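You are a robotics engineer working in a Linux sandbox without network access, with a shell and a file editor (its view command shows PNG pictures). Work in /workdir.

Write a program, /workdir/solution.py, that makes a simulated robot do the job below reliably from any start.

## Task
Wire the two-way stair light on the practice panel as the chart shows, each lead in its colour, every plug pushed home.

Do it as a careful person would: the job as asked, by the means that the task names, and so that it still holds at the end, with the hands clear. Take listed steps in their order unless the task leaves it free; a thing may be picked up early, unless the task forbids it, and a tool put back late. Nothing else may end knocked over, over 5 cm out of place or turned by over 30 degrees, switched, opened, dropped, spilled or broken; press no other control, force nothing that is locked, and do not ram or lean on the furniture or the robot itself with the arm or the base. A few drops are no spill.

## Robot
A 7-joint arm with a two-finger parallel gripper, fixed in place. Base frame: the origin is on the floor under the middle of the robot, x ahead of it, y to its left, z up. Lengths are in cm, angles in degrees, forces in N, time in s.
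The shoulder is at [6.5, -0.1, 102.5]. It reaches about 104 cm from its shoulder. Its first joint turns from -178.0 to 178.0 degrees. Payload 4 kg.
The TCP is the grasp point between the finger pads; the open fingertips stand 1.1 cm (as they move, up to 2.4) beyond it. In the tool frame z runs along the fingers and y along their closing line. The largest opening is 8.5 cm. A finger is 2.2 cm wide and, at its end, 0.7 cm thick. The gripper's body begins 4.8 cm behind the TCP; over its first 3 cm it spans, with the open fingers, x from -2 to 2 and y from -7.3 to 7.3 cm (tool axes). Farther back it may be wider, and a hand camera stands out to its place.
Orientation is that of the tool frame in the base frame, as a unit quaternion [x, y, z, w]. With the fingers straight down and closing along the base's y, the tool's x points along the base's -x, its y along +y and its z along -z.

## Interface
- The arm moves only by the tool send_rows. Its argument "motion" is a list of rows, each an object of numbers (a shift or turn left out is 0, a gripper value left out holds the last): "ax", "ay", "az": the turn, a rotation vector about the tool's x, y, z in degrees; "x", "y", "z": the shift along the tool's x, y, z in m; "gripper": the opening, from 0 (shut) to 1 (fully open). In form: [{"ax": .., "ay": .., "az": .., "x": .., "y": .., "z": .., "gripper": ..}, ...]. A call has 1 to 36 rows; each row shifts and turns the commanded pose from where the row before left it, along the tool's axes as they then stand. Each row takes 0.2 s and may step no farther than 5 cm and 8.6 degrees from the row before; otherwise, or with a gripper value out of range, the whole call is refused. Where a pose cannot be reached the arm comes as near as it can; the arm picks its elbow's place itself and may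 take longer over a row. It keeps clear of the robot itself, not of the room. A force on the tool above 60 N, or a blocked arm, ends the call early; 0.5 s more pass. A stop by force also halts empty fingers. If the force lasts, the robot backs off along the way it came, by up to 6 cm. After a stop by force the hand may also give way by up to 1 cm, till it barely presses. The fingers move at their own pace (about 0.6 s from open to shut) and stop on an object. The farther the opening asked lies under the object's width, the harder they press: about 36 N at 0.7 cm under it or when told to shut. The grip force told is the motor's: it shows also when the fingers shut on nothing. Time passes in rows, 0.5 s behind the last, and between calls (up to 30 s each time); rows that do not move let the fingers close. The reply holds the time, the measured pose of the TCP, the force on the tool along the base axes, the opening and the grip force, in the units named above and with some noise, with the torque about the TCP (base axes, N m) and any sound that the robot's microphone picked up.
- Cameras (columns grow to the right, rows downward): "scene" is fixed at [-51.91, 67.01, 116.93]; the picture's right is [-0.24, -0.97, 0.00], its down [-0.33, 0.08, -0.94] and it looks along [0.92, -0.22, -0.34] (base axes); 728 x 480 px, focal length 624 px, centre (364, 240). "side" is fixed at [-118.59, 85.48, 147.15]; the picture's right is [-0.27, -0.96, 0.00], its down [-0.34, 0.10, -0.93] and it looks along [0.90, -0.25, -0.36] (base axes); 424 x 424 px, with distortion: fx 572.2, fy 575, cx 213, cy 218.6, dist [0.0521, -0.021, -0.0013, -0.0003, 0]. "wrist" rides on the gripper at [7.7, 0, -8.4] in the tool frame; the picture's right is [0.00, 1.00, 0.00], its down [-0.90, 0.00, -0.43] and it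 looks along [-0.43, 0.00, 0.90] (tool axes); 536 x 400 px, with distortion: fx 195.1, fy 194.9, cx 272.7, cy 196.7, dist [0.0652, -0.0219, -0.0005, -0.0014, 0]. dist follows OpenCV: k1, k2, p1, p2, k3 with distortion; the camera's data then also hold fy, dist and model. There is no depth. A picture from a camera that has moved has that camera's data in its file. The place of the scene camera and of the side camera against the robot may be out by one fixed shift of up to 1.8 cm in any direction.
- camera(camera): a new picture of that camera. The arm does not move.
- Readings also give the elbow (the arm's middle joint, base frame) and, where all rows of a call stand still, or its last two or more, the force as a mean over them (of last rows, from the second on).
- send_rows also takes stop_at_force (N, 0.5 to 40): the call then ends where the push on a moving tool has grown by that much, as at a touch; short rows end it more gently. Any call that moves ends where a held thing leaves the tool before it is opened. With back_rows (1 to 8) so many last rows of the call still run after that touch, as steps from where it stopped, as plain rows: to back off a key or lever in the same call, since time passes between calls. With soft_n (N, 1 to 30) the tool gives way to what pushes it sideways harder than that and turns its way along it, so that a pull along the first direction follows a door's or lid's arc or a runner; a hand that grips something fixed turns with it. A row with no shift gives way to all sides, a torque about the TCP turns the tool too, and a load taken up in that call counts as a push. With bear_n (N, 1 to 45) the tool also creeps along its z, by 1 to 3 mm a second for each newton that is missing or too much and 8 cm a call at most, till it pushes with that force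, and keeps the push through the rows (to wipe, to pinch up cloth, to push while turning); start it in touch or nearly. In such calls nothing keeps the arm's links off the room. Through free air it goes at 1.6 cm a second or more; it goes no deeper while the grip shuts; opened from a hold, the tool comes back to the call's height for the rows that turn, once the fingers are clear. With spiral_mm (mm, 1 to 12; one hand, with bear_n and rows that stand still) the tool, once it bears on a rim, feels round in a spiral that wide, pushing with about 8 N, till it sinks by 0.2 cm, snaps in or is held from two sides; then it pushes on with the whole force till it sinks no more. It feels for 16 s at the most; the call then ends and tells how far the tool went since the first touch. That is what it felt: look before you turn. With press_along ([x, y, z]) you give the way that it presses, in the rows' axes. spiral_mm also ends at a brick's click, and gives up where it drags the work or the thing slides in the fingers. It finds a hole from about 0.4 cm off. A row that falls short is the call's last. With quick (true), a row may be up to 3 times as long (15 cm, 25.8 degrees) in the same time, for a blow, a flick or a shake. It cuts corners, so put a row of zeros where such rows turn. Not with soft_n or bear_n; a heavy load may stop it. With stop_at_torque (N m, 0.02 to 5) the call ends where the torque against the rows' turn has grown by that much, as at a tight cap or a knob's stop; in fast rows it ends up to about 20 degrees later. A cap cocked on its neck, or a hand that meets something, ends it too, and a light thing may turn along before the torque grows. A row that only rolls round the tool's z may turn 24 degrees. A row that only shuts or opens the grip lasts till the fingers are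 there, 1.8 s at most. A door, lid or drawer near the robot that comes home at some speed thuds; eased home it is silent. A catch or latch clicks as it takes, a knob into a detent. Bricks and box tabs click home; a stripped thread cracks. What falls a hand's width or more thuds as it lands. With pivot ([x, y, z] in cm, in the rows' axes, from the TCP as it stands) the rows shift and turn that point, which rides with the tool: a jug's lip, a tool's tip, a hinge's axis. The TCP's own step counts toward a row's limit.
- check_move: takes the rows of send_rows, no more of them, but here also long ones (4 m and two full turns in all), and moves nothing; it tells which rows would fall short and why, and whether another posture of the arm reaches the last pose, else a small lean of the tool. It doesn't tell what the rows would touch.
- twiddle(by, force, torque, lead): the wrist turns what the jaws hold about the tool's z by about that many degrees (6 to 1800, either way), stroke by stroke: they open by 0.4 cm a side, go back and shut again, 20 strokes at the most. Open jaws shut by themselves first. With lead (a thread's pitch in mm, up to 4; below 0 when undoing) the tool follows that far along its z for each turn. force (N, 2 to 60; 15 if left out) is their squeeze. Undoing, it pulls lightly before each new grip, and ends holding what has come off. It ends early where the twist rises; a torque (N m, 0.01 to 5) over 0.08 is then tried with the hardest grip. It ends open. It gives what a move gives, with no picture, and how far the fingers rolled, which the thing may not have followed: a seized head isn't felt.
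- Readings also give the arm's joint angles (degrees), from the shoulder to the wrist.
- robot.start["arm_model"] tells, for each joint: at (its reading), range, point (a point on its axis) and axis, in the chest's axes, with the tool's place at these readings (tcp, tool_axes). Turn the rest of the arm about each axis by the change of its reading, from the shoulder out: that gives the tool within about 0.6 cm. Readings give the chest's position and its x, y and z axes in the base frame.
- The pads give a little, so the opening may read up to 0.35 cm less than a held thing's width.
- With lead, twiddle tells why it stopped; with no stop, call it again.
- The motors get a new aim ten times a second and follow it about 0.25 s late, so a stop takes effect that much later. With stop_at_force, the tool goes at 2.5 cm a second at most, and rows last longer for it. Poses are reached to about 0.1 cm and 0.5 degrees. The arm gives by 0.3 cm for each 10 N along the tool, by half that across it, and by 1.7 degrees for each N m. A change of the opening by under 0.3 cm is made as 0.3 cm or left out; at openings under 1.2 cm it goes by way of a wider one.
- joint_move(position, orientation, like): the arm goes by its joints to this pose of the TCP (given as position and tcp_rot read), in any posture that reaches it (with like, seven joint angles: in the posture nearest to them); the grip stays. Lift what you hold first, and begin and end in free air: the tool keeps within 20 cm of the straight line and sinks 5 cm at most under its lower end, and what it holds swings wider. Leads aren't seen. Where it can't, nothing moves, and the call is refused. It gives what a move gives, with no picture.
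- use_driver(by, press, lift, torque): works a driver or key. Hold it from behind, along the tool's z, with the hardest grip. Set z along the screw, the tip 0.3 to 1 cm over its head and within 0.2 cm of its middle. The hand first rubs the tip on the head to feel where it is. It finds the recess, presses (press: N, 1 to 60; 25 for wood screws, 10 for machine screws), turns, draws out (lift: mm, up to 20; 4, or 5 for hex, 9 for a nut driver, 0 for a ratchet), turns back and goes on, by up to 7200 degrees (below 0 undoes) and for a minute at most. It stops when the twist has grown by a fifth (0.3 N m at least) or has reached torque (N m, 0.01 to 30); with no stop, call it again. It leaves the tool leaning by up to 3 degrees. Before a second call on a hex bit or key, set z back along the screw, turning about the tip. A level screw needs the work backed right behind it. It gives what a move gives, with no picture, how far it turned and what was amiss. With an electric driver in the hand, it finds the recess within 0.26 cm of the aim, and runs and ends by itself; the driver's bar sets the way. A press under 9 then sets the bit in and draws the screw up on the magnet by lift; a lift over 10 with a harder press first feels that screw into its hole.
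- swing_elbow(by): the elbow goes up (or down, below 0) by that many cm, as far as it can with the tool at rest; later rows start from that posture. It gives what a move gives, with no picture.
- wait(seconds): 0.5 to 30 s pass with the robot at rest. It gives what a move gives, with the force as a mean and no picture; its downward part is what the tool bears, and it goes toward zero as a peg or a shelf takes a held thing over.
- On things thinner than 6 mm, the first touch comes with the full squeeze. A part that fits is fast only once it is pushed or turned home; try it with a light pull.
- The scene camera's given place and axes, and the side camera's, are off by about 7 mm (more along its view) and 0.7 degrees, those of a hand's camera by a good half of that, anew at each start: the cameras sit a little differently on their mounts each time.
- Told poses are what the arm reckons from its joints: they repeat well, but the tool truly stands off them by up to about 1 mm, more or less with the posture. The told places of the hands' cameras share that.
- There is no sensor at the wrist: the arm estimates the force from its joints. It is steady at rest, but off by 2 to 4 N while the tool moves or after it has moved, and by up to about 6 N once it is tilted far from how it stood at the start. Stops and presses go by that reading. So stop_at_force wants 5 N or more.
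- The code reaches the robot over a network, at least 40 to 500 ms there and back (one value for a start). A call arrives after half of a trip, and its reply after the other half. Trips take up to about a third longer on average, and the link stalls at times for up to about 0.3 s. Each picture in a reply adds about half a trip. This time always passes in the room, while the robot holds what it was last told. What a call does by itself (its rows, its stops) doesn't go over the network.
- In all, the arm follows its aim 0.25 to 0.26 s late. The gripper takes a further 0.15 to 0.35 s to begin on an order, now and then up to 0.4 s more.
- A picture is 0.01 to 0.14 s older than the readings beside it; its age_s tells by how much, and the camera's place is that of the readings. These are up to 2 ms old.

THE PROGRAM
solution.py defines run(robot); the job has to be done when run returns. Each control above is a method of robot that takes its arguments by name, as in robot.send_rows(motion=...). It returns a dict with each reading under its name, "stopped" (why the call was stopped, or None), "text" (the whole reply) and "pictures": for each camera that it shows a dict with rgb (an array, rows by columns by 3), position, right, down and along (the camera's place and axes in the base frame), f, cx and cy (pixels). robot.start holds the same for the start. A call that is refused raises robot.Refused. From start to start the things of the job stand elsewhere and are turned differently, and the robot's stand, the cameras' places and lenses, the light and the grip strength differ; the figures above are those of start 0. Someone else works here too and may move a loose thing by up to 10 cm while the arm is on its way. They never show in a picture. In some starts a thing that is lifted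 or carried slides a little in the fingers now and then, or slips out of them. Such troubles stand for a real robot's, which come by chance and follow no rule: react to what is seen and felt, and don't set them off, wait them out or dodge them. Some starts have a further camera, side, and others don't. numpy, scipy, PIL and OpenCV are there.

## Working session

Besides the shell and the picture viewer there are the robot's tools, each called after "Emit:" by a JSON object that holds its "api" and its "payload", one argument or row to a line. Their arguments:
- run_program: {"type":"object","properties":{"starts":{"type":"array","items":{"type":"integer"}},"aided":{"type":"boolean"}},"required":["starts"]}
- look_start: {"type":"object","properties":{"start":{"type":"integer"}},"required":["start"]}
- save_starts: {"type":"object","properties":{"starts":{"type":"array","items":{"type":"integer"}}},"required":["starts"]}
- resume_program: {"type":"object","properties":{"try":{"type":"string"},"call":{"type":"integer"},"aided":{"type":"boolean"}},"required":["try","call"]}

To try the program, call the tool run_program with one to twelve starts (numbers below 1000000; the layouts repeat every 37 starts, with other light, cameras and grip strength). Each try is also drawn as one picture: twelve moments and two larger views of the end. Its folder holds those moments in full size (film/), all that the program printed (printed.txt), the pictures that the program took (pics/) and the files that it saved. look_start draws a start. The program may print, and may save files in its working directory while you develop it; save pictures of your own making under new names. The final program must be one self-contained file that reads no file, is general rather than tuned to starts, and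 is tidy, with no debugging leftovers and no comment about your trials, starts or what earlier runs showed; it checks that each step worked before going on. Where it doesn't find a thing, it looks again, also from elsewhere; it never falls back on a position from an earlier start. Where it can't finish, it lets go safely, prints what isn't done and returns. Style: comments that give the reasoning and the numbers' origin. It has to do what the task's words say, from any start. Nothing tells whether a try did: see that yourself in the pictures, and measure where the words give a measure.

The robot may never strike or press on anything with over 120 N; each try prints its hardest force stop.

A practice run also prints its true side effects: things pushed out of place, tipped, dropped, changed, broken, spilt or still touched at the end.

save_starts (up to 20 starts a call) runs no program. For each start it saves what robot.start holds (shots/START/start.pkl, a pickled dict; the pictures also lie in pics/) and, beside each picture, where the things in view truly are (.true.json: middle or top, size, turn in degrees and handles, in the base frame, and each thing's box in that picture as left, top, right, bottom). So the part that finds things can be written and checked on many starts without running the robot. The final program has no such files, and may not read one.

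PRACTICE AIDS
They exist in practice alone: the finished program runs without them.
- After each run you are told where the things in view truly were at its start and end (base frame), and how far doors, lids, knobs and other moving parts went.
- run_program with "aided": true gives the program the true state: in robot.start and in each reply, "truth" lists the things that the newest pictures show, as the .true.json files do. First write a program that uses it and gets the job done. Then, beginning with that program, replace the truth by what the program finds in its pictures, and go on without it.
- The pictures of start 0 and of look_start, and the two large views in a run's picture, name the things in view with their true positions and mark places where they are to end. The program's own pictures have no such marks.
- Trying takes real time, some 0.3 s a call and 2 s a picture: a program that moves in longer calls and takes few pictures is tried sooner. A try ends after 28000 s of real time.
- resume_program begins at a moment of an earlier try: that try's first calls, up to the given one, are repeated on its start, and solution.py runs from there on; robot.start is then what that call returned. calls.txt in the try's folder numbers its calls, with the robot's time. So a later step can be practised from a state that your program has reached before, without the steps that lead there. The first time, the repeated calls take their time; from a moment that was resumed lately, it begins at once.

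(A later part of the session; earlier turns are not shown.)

View /workdir/v/a.png

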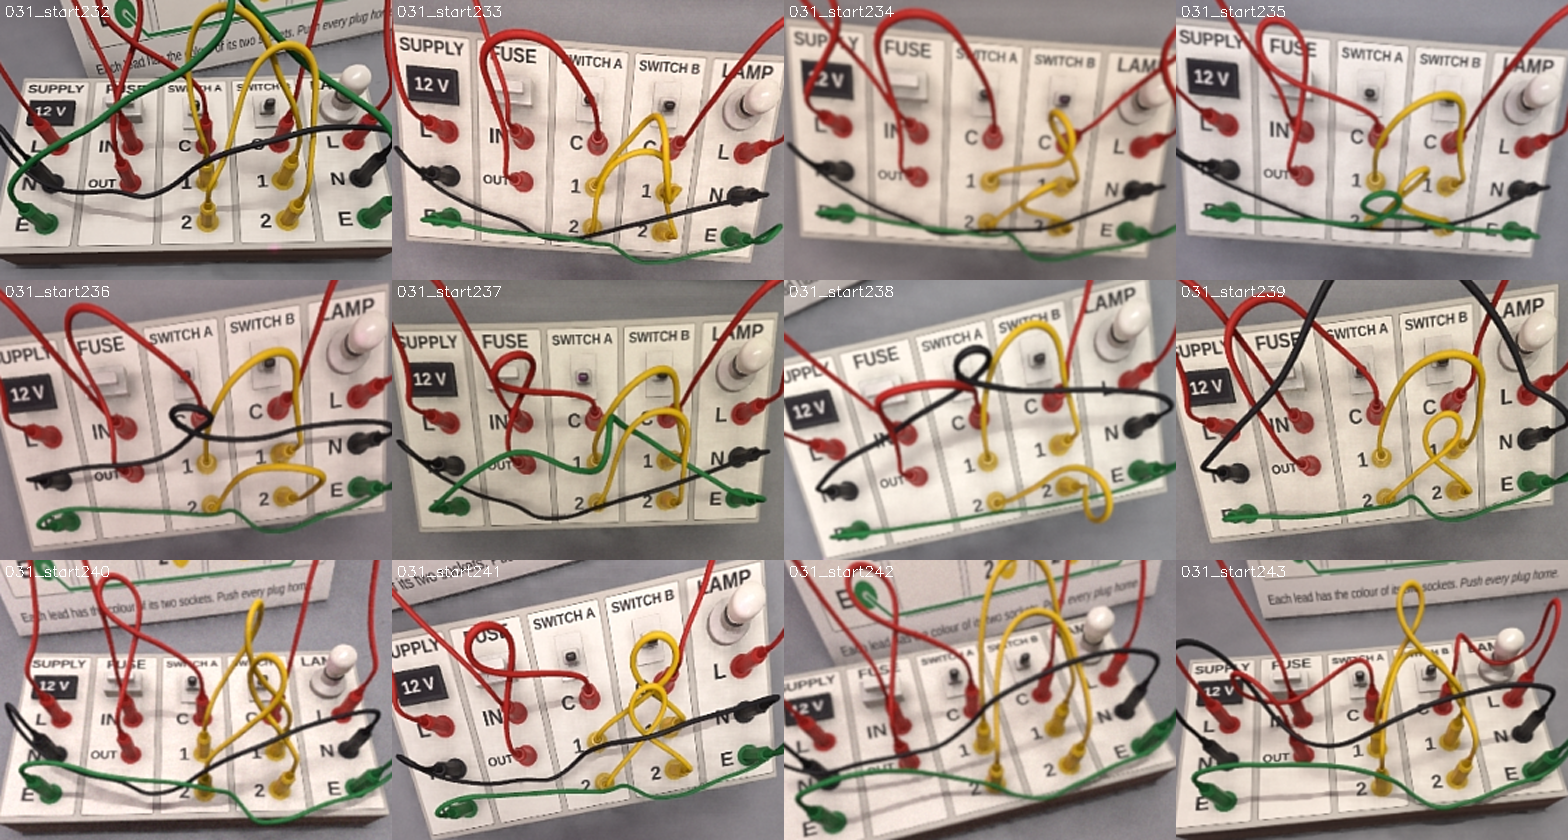

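View /workdir/runs/031_start243/film.png

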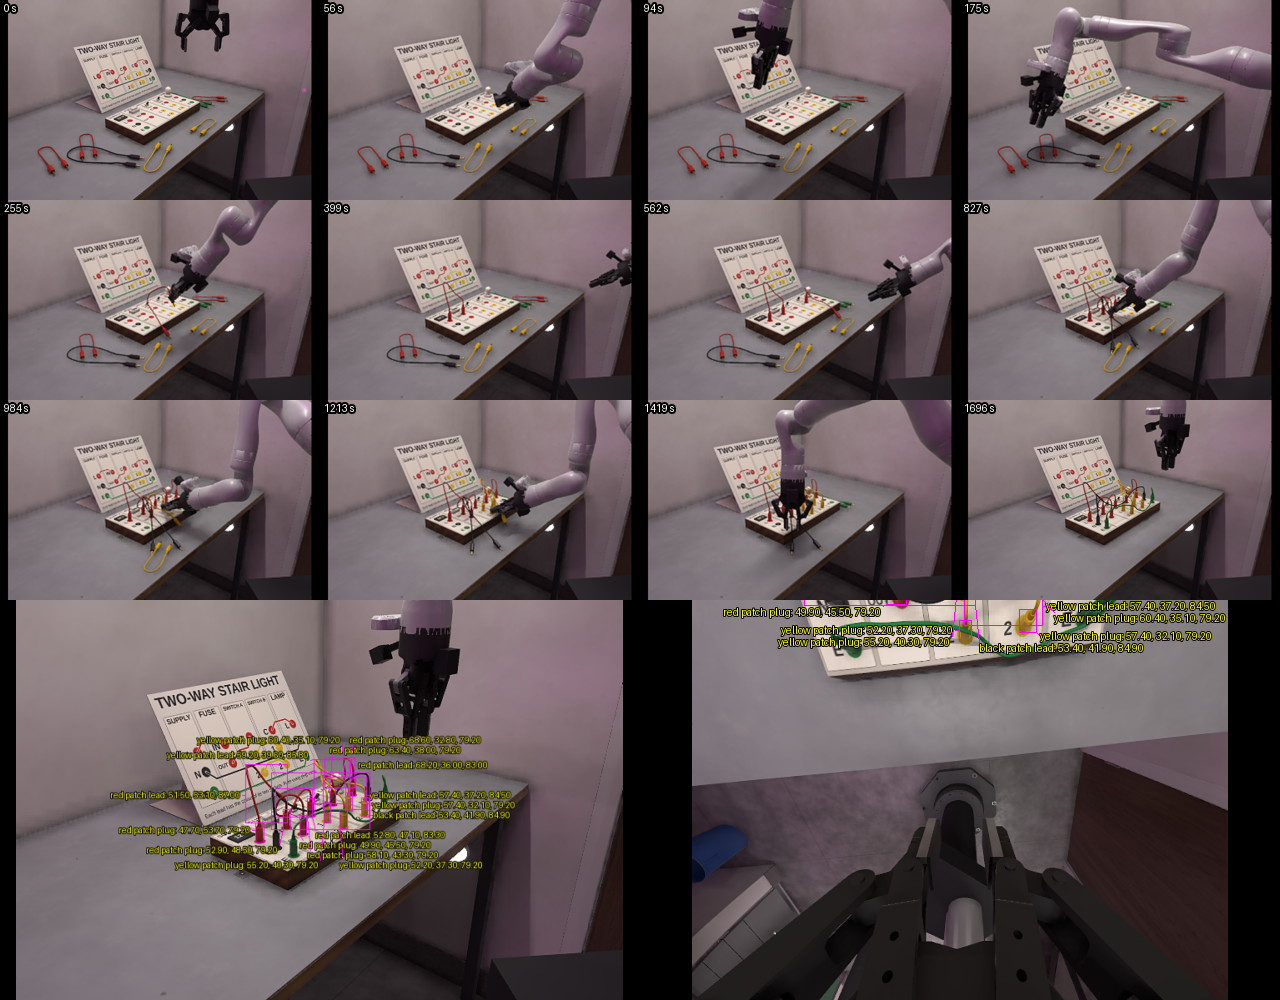

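```bash
cd /workdir && md5sum solution.py dev/final_run031.py && python3 -m py_compile solution.py && wc -l solution.py && grep -n -i -E "open\(|imwrite|pickle|np\.load|np\.save|truth|\.true" solution.py | head; ls -d /workdir/*/ | head -30
```

```text
bf9cfc6cb602cbf80e4a51659306a01a  solution.py
bf9cfc6cb602cbf80e4a51659306a01a  dev/final_run031.py
2041 solution.py
/workdir/__pycache__/
/workdir/dev/
/workdir/pics/
/workdir/runs/
/workdir/shots/
/workdir/start0/
/workdir/v/
```

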